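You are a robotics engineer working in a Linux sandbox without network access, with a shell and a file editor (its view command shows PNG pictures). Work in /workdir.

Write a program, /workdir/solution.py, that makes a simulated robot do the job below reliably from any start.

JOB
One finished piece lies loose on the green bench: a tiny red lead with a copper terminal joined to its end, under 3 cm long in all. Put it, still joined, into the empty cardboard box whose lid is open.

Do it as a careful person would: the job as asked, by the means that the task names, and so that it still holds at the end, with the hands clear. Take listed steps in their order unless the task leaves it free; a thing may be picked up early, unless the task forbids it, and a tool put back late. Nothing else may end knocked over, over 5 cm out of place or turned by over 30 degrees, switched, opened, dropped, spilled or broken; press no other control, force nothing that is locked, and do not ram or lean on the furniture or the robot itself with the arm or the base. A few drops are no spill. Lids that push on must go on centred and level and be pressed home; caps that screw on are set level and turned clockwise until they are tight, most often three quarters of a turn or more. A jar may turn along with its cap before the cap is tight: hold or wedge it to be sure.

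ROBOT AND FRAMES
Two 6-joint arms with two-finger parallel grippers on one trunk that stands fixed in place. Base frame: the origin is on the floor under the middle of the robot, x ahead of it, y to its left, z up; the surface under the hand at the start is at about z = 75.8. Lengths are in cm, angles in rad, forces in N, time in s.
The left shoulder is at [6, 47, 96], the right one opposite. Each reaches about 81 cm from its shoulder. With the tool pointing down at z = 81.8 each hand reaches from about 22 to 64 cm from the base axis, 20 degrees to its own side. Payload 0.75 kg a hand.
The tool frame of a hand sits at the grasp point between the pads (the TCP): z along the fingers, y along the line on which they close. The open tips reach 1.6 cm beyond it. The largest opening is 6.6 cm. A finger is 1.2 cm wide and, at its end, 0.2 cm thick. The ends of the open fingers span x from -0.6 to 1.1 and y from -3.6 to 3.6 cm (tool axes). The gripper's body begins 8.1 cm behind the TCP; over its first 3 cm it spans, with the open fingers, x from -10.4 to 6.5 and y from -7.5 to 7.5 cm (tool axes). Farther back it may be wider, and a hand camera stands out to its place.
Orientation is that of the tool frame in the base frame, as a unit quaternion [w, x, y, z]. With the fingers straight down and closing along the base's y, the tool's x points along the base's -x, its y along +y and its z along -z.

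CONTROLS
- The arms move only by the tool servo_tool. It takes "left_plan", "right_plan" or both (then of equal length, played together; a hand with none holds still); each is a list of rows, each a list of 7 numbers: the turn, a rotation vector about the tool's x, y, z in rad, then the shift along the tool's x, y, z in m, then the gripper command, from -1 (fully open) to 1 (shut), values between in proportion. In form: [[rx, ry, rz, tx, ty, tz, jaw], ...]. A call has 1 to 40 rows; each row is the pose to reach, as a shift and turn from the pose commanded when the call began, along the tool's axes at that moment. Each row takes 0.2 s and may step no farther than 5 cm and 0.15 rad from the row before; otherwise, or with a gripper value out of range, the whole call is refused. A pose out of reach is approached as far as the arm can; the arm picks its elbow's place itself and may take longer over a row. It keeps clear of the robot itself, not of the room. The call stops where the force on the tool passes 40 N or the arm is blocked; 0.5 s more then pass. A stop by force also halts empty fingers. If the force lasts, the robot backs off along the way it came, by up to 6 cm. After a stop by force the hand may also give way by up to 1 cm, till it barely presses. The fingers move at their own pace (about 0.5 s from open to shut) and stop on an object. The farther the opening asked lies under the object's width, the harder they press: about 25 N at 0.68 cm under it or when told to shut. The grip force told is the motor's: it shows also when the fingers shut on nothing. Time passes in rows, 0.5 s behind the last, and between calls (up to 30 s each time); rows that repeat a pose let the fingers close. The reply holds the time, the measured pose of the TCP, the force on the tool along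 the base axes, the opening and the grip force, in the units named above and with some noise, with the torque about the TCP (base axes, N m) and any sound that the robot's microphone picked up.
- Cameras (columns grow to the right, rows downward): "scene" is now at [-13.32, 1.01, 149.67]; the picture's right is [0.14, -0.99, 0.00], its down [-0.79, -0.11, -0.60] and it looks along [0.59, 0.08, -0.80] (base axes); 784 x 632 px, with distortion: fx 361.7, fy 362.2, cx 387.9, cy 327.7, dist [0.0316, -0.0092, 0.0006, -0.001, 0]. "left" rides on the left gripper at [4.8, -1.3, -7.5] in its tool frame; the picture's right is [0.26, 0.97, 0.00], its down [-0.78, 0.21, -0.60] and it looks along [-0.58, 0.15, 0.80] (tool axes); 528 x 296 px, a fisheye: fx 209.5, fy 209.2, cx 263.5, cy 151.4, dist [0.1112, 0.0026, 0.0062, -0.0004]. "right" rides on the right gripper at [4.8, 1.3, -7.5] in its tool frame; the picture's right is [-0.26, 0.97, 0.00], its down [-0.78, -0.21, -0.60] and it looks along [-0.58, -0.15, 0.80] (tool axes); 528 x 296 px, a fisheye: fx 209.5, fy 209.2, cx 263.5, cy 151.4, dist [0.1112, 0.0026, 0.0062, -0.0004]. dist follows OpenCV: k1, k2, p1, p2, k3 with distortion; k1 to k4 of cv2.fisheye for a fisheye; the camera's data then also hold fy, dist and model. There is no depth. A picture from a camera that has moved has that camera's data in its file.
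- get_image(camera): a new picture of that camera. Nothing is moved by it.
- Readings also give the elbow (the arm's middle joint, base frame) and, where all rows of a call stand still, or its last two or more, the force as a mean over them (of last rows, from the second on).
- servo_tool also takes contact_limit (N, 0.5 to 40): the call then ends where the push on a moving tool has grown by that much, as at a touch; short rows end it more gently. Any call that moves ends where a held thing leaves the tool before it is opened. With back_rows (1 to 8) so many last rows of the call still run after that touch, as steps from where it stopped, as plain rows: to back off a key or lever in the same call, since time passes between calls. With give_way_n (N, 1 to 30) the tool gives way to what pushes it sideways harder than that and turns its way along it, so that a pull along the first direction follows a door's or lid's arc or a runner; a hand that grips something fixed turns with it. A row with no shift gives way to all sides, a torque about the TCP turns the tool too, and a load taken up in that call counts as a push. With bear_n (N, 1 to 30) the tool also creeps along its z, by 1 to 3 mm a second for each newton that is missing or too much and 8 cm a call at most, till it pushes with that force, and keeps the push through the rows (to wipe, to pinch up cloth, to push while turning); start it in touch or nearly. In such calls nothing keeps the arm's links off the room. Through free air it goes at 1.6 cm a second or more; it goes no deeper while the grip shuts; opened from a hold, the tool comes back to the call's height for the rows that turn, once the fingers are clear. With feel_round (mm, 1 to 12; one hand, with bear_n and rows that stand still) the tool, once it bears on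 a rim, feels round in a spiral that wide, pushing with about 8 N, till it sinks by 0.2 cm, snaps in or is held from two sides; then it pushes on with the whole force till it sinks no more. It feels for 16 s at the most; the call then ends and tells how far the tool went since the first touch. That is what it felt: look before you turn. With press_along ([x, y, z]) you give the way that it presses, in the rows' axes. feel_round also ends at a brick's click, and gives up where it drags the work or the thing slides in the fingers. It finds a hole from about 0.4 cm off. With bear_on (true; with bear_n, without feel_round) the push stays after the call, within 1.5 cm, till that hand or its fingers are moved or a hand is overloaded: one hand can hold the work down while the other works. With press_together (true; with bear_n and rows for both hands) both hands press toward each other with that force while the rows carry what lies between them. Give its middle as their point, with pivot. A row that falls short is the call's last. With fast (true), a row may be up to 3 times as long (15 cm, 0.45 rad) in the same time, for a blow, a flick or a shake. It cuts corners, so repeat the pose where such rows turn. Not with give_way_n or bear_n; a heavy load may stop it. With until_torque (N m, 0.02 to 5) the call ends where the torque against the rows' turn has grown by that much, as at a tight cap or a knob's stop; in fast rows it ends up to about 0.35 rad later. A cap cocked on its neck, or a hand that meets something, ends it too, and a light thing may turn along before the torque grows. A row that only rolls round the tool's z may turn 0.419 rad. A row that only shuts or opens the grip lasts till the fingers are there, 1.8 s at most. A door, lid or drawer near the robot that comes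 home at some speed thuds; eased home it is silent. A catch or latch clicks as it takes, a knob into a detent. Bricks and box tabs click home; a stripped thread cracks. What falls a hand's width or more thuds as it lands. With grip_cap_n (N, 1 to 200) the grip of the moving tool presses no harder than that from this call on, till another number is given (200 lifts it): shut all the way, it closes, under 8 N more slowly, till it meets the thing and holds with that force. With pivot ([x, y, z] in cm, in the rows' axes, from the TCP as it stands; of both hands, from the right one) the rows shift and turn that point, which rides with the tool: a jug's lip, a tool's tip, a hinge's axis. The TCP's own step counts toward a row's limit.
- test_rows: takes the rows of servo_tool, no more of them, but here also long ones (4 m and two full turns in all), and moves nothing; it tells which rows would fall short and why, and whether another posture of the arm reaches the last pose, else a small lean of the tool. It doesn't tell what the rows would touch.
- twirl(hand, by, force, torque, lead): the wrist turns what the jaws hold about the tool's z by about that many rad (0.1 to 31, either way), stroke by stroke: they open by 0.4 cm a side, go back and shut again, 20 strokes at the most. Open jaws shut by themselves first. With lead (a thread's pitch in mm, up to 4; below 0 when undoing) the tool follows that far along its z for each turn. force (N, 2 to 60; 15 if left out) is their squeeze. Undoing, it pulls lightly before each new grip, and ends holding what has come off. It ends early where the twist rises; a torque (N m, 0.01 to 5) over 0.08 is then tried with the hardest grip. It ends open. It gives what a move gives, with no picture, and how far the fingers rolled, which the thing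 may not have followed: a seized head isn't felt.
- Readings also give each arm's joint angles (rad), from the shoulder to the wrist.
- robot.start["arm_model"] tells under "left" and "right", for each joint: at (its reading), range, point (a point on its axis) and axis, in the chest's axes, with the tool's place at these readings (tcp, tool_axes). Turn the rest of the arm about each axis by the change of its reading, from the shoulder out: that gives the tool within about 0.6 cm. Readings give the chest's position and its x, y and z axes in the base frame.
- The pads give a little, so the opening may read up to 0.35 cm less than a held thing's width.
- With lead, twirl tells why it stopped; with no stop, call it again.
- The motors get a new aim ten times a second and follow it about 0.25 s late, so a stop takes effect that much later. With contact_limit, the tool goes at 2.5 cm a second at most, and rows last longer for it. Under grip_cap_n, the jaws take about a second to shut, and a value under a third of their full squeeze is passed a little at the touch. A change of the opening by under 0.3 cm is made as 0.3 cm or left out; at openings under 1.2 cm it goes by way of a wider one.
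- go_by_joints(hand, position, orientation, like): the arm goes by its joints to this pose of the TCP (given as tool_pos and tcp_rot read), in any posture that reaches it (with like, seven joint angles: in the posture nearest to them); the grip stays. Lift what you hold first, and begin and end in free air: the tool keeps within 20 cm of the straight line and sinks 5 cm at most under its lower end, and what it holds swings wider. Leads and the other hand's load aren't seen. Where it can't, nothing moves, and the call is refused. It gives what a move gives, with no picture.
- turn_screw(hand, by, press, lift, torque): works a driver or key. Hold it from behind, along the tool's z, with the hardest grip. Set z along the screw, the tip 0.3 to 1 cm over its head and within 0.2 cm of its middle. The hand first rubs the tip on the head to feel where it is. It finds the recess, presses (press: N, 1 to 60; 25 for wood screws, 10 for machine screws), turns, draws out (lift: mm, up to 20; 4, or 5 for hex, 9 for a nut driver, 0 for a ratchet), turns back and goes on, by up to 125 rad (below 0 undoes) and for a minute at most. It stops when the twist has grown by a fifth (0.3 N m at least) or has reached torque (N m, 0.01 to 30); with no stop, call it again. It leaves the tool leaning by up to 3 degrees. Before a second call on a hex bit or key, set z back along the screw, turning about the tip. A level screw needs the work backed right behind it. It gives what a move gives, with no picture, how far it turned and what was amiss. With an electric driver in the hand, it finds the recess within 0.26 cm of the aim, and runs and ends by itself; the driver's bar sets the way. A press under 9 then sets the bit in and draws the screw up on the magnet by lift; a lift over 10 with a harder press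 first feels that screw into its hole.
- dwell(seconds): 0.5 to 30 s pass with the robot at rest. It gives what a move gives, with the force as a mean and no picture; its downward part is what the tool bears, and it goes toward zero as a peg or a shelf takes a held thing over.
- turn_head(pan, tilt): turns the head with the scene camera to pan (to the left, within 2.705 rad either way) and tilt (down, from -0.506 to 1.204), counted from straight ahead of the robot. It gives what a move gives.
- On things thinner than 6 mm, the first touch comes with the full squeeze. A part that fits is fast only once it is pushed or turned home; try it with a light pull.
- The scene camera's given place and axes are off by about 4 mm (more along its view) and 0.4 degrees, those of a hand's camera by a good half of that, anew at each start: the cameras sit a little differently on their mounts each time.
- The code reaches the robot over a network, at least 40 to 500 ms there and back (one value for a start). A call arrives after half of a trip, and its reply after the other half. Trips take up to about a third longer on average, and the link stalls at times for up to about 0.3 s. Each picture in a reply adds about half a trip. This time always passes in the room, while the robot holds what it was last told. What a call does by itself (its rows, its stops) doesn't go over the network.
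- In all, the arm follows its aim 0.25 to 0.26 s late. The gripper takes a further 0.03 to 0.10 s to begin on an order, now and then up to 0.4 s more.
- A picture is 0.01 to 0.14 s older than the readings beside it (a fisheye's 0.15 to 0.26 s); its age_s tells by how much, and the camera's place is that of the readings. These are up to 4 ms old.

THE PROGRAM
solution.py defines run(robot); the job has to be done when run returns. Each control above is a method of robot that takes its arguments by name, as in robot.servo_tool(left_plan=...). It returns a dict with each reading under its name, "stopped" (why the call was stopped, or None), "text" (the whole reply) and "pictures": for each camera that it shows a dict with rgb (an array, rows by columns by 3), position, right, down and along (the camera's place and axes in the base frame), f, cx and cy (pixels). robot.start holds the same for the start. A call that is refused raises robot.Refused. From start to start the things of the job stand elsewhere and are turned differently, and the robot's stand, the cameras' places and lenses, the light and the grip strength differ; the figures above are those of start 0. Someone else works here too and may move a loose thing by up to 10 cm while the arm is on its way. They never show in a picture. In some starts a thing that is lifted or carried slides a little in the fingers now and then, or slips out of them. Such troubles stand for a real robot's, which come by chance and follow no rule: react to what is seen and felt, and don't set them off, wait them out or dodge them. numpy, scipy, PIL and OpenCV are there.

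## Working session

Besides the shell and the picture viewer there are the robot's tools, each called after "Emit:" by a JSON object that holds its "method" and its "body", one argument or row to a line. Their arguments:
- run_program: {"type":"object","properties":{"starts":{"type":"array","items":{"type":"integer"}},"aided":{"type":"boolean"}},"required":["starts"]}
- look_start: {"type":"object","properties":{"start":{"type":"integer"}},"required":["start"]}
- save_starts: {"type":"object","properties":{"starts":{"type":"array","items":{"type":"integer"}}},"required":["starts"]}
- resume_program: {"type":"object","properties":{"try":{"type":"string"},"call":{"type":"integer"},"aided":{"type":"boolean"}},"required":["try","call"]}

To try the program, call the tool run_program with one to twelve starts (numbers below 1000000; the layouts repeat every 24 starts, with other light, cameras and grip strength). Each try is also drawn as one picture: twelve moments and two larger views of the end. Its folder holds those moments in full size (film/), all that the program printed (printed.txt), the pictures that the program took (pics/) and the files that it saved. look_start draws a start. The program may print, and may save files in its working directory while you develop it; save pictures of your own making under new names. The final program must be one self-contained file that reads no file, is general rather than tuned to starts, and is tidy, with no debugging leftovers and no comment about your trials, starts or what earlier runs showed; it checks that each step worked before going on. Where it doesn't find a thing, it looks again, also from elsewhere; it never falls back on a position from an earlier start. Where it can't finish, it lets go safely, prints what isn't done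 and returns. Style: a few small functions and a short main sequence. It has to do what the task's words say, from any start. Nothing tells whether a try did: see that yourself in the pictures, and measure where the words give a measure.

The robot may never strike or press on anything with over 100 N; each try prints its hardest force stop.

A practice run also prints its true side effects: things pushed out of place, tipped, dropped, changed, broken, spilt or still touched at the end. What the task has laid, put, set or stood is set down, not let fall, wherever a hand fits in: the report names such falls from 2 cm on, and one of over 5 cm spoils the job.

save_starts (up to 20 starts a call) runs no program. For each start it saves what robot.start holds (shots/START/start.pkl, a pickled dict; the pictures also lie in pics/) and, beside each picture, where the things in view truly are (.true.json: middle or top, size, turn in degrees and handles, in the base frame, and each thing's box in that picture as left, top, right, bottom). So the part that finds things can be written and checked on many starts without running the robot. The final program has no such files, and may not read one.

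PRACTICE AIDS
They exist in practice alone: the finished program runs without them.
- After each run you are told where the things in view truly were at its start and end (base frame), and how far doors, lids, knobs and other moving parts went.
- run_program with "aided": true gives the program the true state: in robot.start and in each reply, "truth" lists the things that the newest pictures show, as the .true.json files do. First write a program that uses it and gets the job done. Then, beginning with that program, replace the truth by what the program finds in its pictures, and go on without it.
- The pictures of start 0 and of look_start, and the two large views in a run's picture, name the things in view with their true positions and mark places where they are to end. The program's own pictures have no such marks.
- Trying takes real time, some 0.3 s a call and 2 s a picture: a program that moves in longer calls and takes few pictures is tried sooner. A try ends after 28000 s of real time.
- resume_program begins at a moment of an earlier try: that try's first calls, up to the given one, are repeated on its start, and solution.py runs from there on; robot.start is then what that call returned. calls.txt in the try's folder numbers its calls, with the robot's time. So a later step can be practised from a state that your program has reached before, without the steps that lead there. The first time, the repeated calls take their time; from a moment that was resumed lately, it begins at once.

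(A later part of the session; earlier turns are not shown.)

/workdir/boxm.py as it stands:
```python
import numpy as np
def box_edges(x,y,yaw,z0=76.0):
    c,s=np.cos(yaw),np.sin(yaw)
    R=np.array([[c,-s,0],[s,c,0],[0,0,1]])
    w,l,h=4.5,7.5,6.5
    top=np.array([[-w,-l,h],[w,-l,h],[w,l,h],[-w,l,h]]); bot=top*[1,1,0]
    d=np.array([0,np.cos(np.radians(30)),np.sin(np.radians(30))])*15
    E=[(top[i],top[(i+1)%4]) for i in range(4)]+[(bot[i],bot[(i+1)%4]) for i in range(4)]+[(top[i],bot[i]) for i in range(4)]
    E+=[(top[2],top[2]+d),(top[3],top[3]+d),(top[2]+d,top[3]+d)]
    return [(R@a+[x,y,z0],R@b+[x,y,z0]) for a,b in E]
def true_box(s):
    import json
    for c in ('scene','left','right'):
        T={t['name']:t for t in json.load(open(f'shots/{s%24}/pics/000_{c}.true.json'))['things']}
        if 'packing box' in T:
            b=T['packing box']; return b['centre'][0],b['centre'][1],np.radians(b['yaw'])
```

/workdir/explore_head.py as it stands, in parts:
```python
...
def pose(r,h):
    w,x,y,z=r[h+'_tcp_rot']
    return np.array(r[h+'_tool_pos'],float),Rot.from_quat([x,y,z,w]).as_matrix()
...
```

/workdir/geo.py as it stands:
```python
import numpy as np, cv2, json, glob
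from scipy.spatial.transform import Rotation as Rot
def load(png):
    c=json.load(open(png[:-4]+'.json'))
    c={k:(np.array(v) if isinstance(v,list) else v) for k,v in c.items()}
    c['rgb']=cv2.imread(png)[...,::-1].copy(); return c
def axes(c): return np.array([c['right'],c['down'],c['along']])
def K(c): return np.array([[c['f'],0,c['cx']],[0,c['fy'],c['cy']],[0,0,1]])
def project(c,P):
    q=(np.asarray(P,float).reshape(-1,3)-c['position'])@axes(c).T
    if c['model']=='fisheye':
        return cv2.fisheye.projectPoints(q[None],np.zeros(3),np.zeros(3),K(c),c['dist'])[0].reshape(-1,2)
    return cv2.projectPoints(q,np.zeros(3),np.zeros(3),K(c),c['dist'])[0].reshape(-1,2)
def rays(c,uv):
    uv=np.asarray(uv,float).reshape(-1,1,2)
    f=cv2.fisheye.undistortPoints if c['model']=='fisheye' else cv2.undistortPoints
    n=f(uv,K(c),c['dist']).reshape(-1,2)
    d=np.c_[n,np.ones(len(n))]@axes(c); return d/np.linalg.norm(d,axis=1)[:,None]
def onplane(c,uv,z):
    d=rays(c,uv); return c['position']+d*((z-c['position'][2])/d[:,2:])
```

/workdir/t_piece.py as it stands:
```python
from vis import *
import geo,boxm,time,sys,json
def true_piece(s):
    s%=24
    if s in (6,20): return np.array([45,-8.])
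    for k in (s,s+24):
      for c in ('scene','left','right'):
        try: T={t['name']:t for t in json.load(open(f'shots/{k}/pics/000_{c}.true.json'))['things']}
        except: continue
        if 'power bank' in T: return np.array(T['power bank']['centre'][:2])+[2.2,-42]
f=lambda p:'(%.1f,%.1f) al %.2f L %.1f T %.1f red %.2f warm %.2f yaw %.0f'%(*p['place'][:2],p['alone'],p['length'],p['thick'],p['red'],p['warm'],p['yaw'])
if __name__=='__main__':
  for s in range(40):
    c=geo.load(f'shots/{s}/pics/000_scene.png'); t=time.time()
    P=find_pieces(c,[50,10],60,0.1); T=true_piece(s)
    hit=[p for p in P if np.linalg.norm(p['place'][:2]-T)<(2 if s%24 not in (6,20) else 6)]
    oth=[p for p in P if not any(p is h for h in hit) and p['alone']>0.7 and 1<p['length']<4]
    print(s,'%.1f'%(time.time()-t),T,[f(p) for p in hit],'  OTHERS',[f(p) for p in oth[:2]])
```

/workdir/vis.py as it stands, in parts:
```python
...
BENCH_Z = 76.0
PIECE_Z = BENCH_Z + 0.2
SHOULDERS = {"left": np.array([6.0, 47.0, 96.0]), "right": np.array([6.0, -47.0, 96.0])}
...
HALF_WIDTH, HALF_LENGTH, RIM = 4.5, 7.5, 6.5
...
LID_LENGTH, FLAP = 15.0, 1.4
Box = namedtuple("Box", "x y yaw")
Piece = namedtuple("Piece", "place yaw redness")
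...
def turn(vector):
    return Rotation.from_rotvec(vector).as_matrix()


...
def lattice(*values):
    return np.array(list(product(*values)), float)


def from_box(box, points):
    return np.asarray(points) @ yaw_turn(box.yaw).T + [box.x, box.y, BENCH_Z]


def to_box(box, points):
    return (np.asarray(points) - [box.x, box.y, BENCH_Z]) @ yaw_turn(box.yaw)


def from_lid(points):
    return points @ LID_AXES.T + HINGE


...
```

```bash
cd /workdir; cat > part_plan.py <<'E'


# ---------------------------------------------------------------- planning hand poses
# A pose is six numbers: the middle of the fingertips (3), the hand's yaw, and its lean, a
# rotation vector about the base's x and y.

TIP = np.array([0.25, 0.0, 1.6])
WRIST = 21.6
REACH = 59.5
MAX_ROLL = 2.5
MAX_LEAN = 0.6
GRASP_GAP, RELEASE_GAP, FULL_GAP = 2.0, 1.3, 6.6
# Rail and cameras of the hand: least x, greatest x, half width in y, distance behind the tips.
HAND_BLOCKS = ((-2.6, 2.0, 7.5, 8.6), (0.0, 6.4, 2.2, 8.5), (-11.3, 0.0, 2.6, 9.9), (-3.7, 3.3, 3.5, 9.5))


def hand_axes(poses):
    poses = np.asarray(poses)
    lean = turn(poses[..., [4, 5, 5]] * [1, 1, 0])
    return lean @ turn(poses[..., [3, 3, 3]] * [0, 0, 1]) @ np.diag([-1.0, 1.0, -1.0])


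def wrist_offset(side, poses):
    return poses[..., :3] - WRIST * hand_axes(poses)[..., 2] - SHOULDERS[side]


def bearing(vectors):
    return np.arctan2(vectors[..., 1], vectors[..., 0])


def box_shell(box):
    """Points on the walls and the lid of the box."""
    across, along = np.linspace(-HALF_WIDTH, HALF_WIDTH, 10), np.linspace(-HALF_LENGTH, HALF_LENGTH, 16)
    heights, up_lid = [2.5, 4.5, RIM], np.linspace(1, LID_LENGTH, 15)
    walls = np.r_[lattice(across[[0, -1]], along, heights), lattice(across, along[[0, -1]], heights)]
    lid = np.r_[lattice(across[::3], up_lid, [0]), lattice(across, [LID_LENGTH], [0, FLAP])]
    return from_box(box, np.r_[walls, from_lid(lid)])


def clearance(poses, gap, points):
    """Room between the points and the hand as it comes in along its fingers to each pose."""
    x, y, z = np.moveaxis(np.float32((points - poses[:, None, :3]) @ hand_axes(poses)), -1, 0)
    y, taper = np.abs(y), 0.4 * np.clip(-z, 0, 6.2)
    parts = [(np.abs(x) - 0.6 - taper, y - gap / 2 - 0.25 - taper, z)]
    parts += [(np.maximum(low - x, x - high), y - half, 1.3 * (z + behind)) for low, high, half, behind in HAND_BLOCKS]
    room = [np.linalg.norm(np.maximum(part, 0), axis=0) + np.minimum(np.max(part, 0), 0) for part in parts]
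    return np.min(room, axis=(0, 2))


def best_pose(side, low, high, cost):
    """The cheapest pose between two places that the arm can take, by a narrowing random search."""
    def total(poses):
        wrist = wrist_offset(side, poses)
        excess = (np.linalg.norm(wrist, axis=1) - REACH,
                  10 * (np.abs(poses[:, 3] - bearing(wrist)) - MAX_ROLL),
                  20 * (np.hypot(poses[:, 4], poses[:, 5]) - MAX_LEAN))
        return cost(poses) + 8 * np.maximum(excess, 0).sum(0) + 0.05 * np.abs(poses[:, 3] - bearing(wrist))

    ahead = bearing(low - SHOULDERS[side])
    low = np.r_[low, ahead - MAX_ROLL, -MAX_LEAN, -MAX_LEAN]
    high = np.r_[high, ahead + MAX_ROLL, MAX_LEAN, MAX_LEAN]
    random = np.random.default_rng(0)
    poses = random.uniform(low, high, (8, 150, 6))
    poses[..., 3] = low[3] + (np.arange(8)[:, None] + random.random((8, 150))) * MAX_ROLL / 4
    for scatter in np.geomspace(0.15, 0.004, 14):
        costs = total(poses.reshape(-1, 6)).reshape(8, -1)
        best = poses[np.arange(8), costs.argmin(1)]
        poses = np.clip(best[:, None] + scatter * (high - low) * random.normal(size=(8, 40, 6)), low, high)
        poses[:, 0] = best
    return best[costs.min(1).argmin()], costs.min()


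def crowding(room, wanted):
    return 1.5 * np.maximum(wanted - room, 0) ** 2 / wanted + 4 * np.maximum(0.7 - room, 0)


def plan_grasp(side, piece, box):
    """Pose and cost for taking the piece across its length, clear of the box."""
    shell = box_shell(box)

    def cost(poses):
        askew = np.abs((poses[:, 3] - piece.yaw + np.pi / 2) % np.pi - np.pi / 2)
        lean = np.hypot(poses[:, 4], poses[:, 5])
        return crowding(clearance(poses, GRASP_GAP, shell), 3.0) + 8 * askew ** 2 + 2 * lean + 10 * lean ** 2

    place = np.r_[piece.place[:2], BENCH_Z]
    return best_pose(side, place, place, cost)


def plan_release(side, box):
    """Pose and cost for letting go on the floor of the box, or just over it if the hand can't fit."""
    shell = box_shell(box)

    def cost(poses):
        spot = to_box(box, poses[:, :3])
        stray = np.maximum(np.abs(spot[:, :2]) - [HALF_WIDTH - 2.2, HALF_LENGTH - 3.0], 0).sum(1)
        lean = np.hypot(poses[:, 4], poses[:, 5])
        return (crowding(clearance(poses, RELEASE_GAP, shell), 2.0) + 10 * stray + 1.5 * (spot[:, 2] - 0.5)
                + lean + 2 * lean ** 2 + 0.02 * np.hypot(spot[:, 0], spot[:, 1]))

    return best_pose(side, from_box(box, [0, 0, 0.5]) - [5, 5, 0], from_box(box, [0, 0, 1.5]) + [5, 5, 0], cost)
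E
cat part_vision.py part_piece.py part_plan.py > vis.py
cat > t_plan.py <<'E'
from vis import *
from t_piece import true_piece
import boxm,time
np.set_printoptions(suppress=True,precision=1)
for s in range(24):
    b=Box(*boxm.true_box(s)); P=true_piece(s); yaw=0
    if s==6: P,yaw=(44.5,-8.4),-.785
    if s==20: P,yaw=(44,-1.3),-.785
    piece=Piece(np.r_[P,PIECE_Z],yaw,1)
    for side in ('left','right'):
        t=time.time()
        g,cg=plan_grasp(side,piece,b); r,cr=plan_release(side,b)
        lean=lambda p:np.degrees(np.hypot(*p[4:]))
        print(f'{s:2d} {side:5s} sum {cg+cr:5.1f} | grasp cost {cg:5.1f} yaw {np.degrees(g[3]):5.0f} lean {lean(g):3.0f} room {clearance(g[None],GRASP_GAP,box_shell(b))[0]:4.1f} | release cost {cr:5.1f} spot {to_box(b,r[:3])} yaw-box {np.degrees(r[3]-b.yaw):5.0f} roll {np.degrees(r[3]-bearing(wrist_offset(side,r))):4.0f} lean {lean(r):3.0f} room {clearance(r[None],RELEASE_GAP,box_shell(b))[0]:4.1f}  t {time.time()-t:.1f}')
E
python3 t_plan.py
```

```text
 0 left  sum   0.6 | grasp cost   0.2 yaw     0 lean   4 room  9.4 | release cost   0.4 spot [-0.7  0.3  0.5] yaw-box    -0 roll   24 lean   6 room  1.5  t 0.2
 0 right sum  28.3 | grasp cost   0.0 yaw     1 lean   0 room 10.0 | release cost  28.2 spot [-2.1 -4.5  0.5] yaw-box   160 roll   90 lean  34 room -2.3  t 0.1
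 1 left  sum   1.1 | grasp cost   0.6 yaw    -1 lean   9 room  2.9 | release cost   0.4 spot [ 0.4 -1.8  0.5] yaw-box  -180 roll -133 lean   3 room  1.5  t 0.1
 1 right sum   0.9 | grasp cost   0.0 yaw     0 lean   0 room  4.6 | release cost   0.9 spot [0.2 0.2 0.7] yaw-box    -0 roll  -65 lean  13 room  1.4  t 0.1
 2 left  sum   0.8 | grasp cost   0.3 yaw    -0 lean   4 room  3.0 | release cost   0.5 spot [-0.6  0.1  0.7] yaw-box    -0 roll  -33 lean   5 room  1.5  t 0.1
 2 right sum   0.9 | grasp cost   0.1 yaw     0 lean   0 room  3.9 | release cost   0.9 spot [-0.1  4.2  0.6] yaw-box   180 roll   30 lean  12 room  1.4  t 0.1
 3 left  sum   1.4 | grasp cost   1.0 yaw     4 lean  11 room  2.5 | release cost   0.4 spot [-0.7  2.8  0.5] yaw-box   181 roll   61 lean   6 room  1.5  t 0.1
 3 right sum   2.7 | grasp cost   1.0 yaw     5 lean  11 room  2.5 | release cost   1.7 spot [-1.1  2.3  0.7] yaw-box   181 roll  -47 lean  14 room  0.9  t 0.1
 4 left  sum   7.2 | grasp cost   6.7 yaw   -29 lean  23 room  0.8 | release cost   0.5 spot [-0.3 -1.8  0.6] yaw-box     1 roll   81 lean   3 room  1.5  t 0.1
 4 right sum   0.8 | grasp cost   0.0 yaw    -0 lean   0 room  3.7 | release cost   0.7 spot [-0.  -1.4  0.8] yaw-box   180 roll  136 lean   1 room  1.6  t 0.1
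 5 left  sum   4.9 | grasp cost   4.6 yaw   -14 lean  17 room  0.7 | release cost   0.3 spot [-0.1 -1.6  0.5] yaw-box  -180 roll  -64 lean   1 room  1.5  t 0.1
 5 right sum   1.3 | grasp cost   0.8 yaw    -3 lean   9 room  2.4 | release cost   0.5 spot [-0.2  0.1  0.7] yaw-box    -0 roll    5 lean   2 room  1.6  t 0.1
 6 left  sum   5.0 | grasp cost   3.3 yaw   -45 lean  25 room  2.1 | release cost   1.8 spot [2.  1.9 0.7] yaw-box     0 roll    9 lean  20 room  1.0  t 0.1
 6 right sum   2.4 | grasp cost   0.5 yaw   -40 lean   6 room  2.5 | release cost   1.9 spot [ 0.5 -0.9  0.9] yaw-box    92 roll   11 lean  20 room  1.0  t 0.1
 7 left  sum   0.9 | grasp cost   0.6 yaw    -0 lean   9 room  5.9 | release cost   0.3 spot [-0.1  1.   0.5] yaw-box    -0 roll   11 lean   1 room  1.5  t 0.1
 7 right sum   1.3 | grasp cost   0.0 yaw     0 lean   0 room  7.5 | release cost   1.3 spot [-0.3 -1.   0.8] yaw-box   179 roll   72 lean  15 room  1.4  t 0.1
 8 left  sum   4.2 | grasp cost   3.8 yaw  -174 lean  29 room  2.7 | release cost   0.4 spot [-0.4 -2.1  0.5] yaw-box     0 roll  -83 lean   4 room  1.5  t 0.1
 8 right sum   0.6 | grasp cost   0.1 yaw   179 lean   0 room  2.9 | release cost   0.5 spot [-0.1  0.6  0.7] yaw-box   180 roll  -12 lean   1 room  1.5  t 0.1
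 9 left  sum   2.9 | grasp cost   2.3 yaw   -11 lean  13 room  1.6 | release cost   0.6 spot [ 0.1 -2.   0.5] yaw-box   -90 roll  -31 lean   1 room  1.2  t 0.1
 9 right sum   2.3 | grasp cost   1.8 yaw    -5 lean  15 room  2.0 | release cost   0.5 spot [ 0.9 -2.2  0.5] yaw-box    -0 roll  -52 lean   8 room  1.5  t 0.1
10 left  sum   0.6 | grasp cost   0.3 yaw    -0 lean   4 room  3.0 | release cost   0.3 spot [-0.2 -0.9  0.5] yaw-box    -0 roll  -23 lean   1 room  1.5  t 0.1
10 right sum   0.4 | grasp cost   0.1 yaw     0 lean   0 room  3.9 | release cost   0.3 spot [-0.4  2.3  0.5] yaw-box   180 roll   36 lean   3 room  1.5  t 0.1
11 left  sum   2.7 | grasp cost   2.3 yaw    -0 lean  22 room 12.3 | release cost   0.4 spot [ 0.  -2.3  0.6] yaw-box     0 roll  -35 lean   1 room  1.5  t 0.1
11 right sum   2.4 | grasp cost   0.0 yaw    -0 lean   0 room 16.3 | release cost   2.3 spot [-2.  -1.9  0.9] yaw-box   183 roll   28 lean  22 room  0.9  t 0.1
12 left  sum  16.5 | grasp cost  16.1 yaw    14 lean  24 room -0.8 | release cost   0.4 spot [-0.7  1.2  0.5] yaw-box  -180 roll  -14 lean   6 room  1.5  t 0.1
12 right sum   1.2 | grasp cost   0.6 yaw     4 lean   7 room  2.5 | release cost   0.6 spot [-0.  -2.5  0.7] yaw-box     0 roll   46 lean   1 room  1.6  t 0.1
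13 left  sum  11.6 | grasp cost  10.9 yaw   -10 lean  23 room -0.1 | release cost   0.8 spot [ 0.  -0.2  0.9] yaw-box  -180 roll  -27 lean   2 room  1.6  t 0.1
13 right sum   0.5 | grasp cost   0.1 yaw     0 lean   0 room  2.8 | release cost   0.4 spot [0.  0.3 0.6] yaw-box  -180 roll -142 lean   0 room  1.5  t 0.1
14 left  sum   0.7 | grasp cost   0.2 yaw     0 lean   4 room  3.7 | release cost   0.5 spot [-0.7 -0.1  0.6] yaw-box    -0 roll   26 lean   5 room  1.5  t 0.1
14 right sum   8.8 | grasp cost   0.0 yaw     1 lean   0 room  4.4 | release cost   8.8 spot [-0.3 -0.4  1.2] yaw-box    88 roll   21 lean  34 room -0.1  t 0.1
15 left  sum   1.1 | grasp cost   0.8 yaw  -178 lean  10 room  2.8 | release cost   0.3 spot [-0.   0.5  0.5] yaw-box     0 roll  -80 lean   0 room  1.5  t 0.1
15 right sum   0.4 | grasp cost   0.1 yaw   180 lean   0 room  3.5 | release cost   0.3 spot [-0.3 -2.2  0.5] yaw-box   180 roll  -11 lean   3 room  1.5  t 0.1
16 left  sum   1.7 | grasp cost   1.0 yaw    -5 lean  10 room  2.4 | release cost   0.7 spot [-0.8 -1.8  0.7] yaw-box    -0 roll   33 lean   6 room  1.5  t 0.1
16 right sum   1.4 | grasp cost   1.0 yaw    -5 lean  10 room  2.3 | release cost   0.4 spot [-0.  -0.1  0.5] yaw-box   180 roll   94 lean   2 room  1.4  t 0.1
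17 left  sum   9.5 | grasp cost   9.2 yaw  -150 lean  34 room  0.9 | release cost   0.3 spot [ 0.1 -2.   0.5] yaw-box    -0 roll   55 lean   1 room  1.5  t 0.1
17 right sum   0.7 | grasp cost   0.0 yaw     0 lean   0 room  4.2 | release cost   0.7 spot [-0.6 -0.9  0.5] yaw-box    90 roll   33 lean   5 room  1.2  t 0.1
18 left  sum   1.1 | grasp cost   0.6 yaw    -1 lean   9 room  3.0 | release cost   0.4 spot [ 0.1 -0.7  0.5] yaw-box   181 roll  132 lean   3 room  1.5  t 0.1
18 right sum   0.9 | grasp cost   0.0 yaw     0 lean   0 room  4.6 | release cost   0.9 spot [-1.1 -3.5  0.5] yaw-box   270 roll  113 lean   9 room  1.2  t 0.1
19 left  sum   0.6 | grasp cost   0.2 yaw    -0 lean   4 room  3.3 | release cost   0.3 spot [-0.1  0.8  0.5] yaw-box   181 roll   91 lean   1 room  1.5  t 0.1
19 right sum  10.4 | grasp cost   0.1 yaw    -1 lean   0 room  2.9 | release cost  10.3 spot [-2.3  2.8  1.2] yaw-box   181 roll   -4 lean  33 room -0.3  t 0.1
20 left  sum   5.7 | grasp cost   3.8 yaw   -51 lean  23 room  1.4 | release cost   1.9 spot [2.2 2.4 0.5] yaw-box   -90 roll  -86 lean  21 room  0.8  t 0.1
20 right sum   7.4 | grasp cost   3.7 yaw   131 lean  22 room  1.3 | release cost   3.6 spot [-0.6 -0.   1.4] yaw-box   180 roll   99 lean  28 room  0.7  t 0.1
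21 left  sum   2.1 | grasp cost   1.6 yaw    -3 lean  17 room  2.6 | release cost   0.4 spot [0.5 1.8 0.6] yaw-box  -180 roll  -37 lean   4 room  1.5  t 0.1
21 right sum   0.5 | grasp cost   0.1 yaw    -0 lean   0 room  5.1 | release cost   0.4 spot [0.1 1.1 0.6] yaw-box    -1 roll   17 lean   1 room  1.5  t 0.1
22 left  sum   4.3 | grasp cost   4.0 yaw     2 lean  16 room  0.7 | release cost   0.3 spot [-0.   0.3  0.5] yaw-box    -0 roll   59 lean   1 room  1.5  t 0.1
22 right sum   0.8 | grasp cost   0.2 yaw     4 lean   1 room  2.6 | release cost   0.6 spot [-0.8 -1.7  0.6] yaw-box   180 roll  127 lean   6 room  1.5  t 0.1
23 left  sum   1.3 | grasp cost   0.8 yaw  -179 lean  10 room  2.5 | release cost   0.4 spot [-0.9  0.2  0.5] yaw-box   180 roll   68 lean   7 room  1.5  t 0.1
23 right sum   3.9 | grasp cost   0.9 yaw   181 lean  10 room  2.6 | release cost   3.0 spot [-2.   2.1  1.1] yaw-box   271 roll   51 lean  22 room  0.7  t 0.1
```

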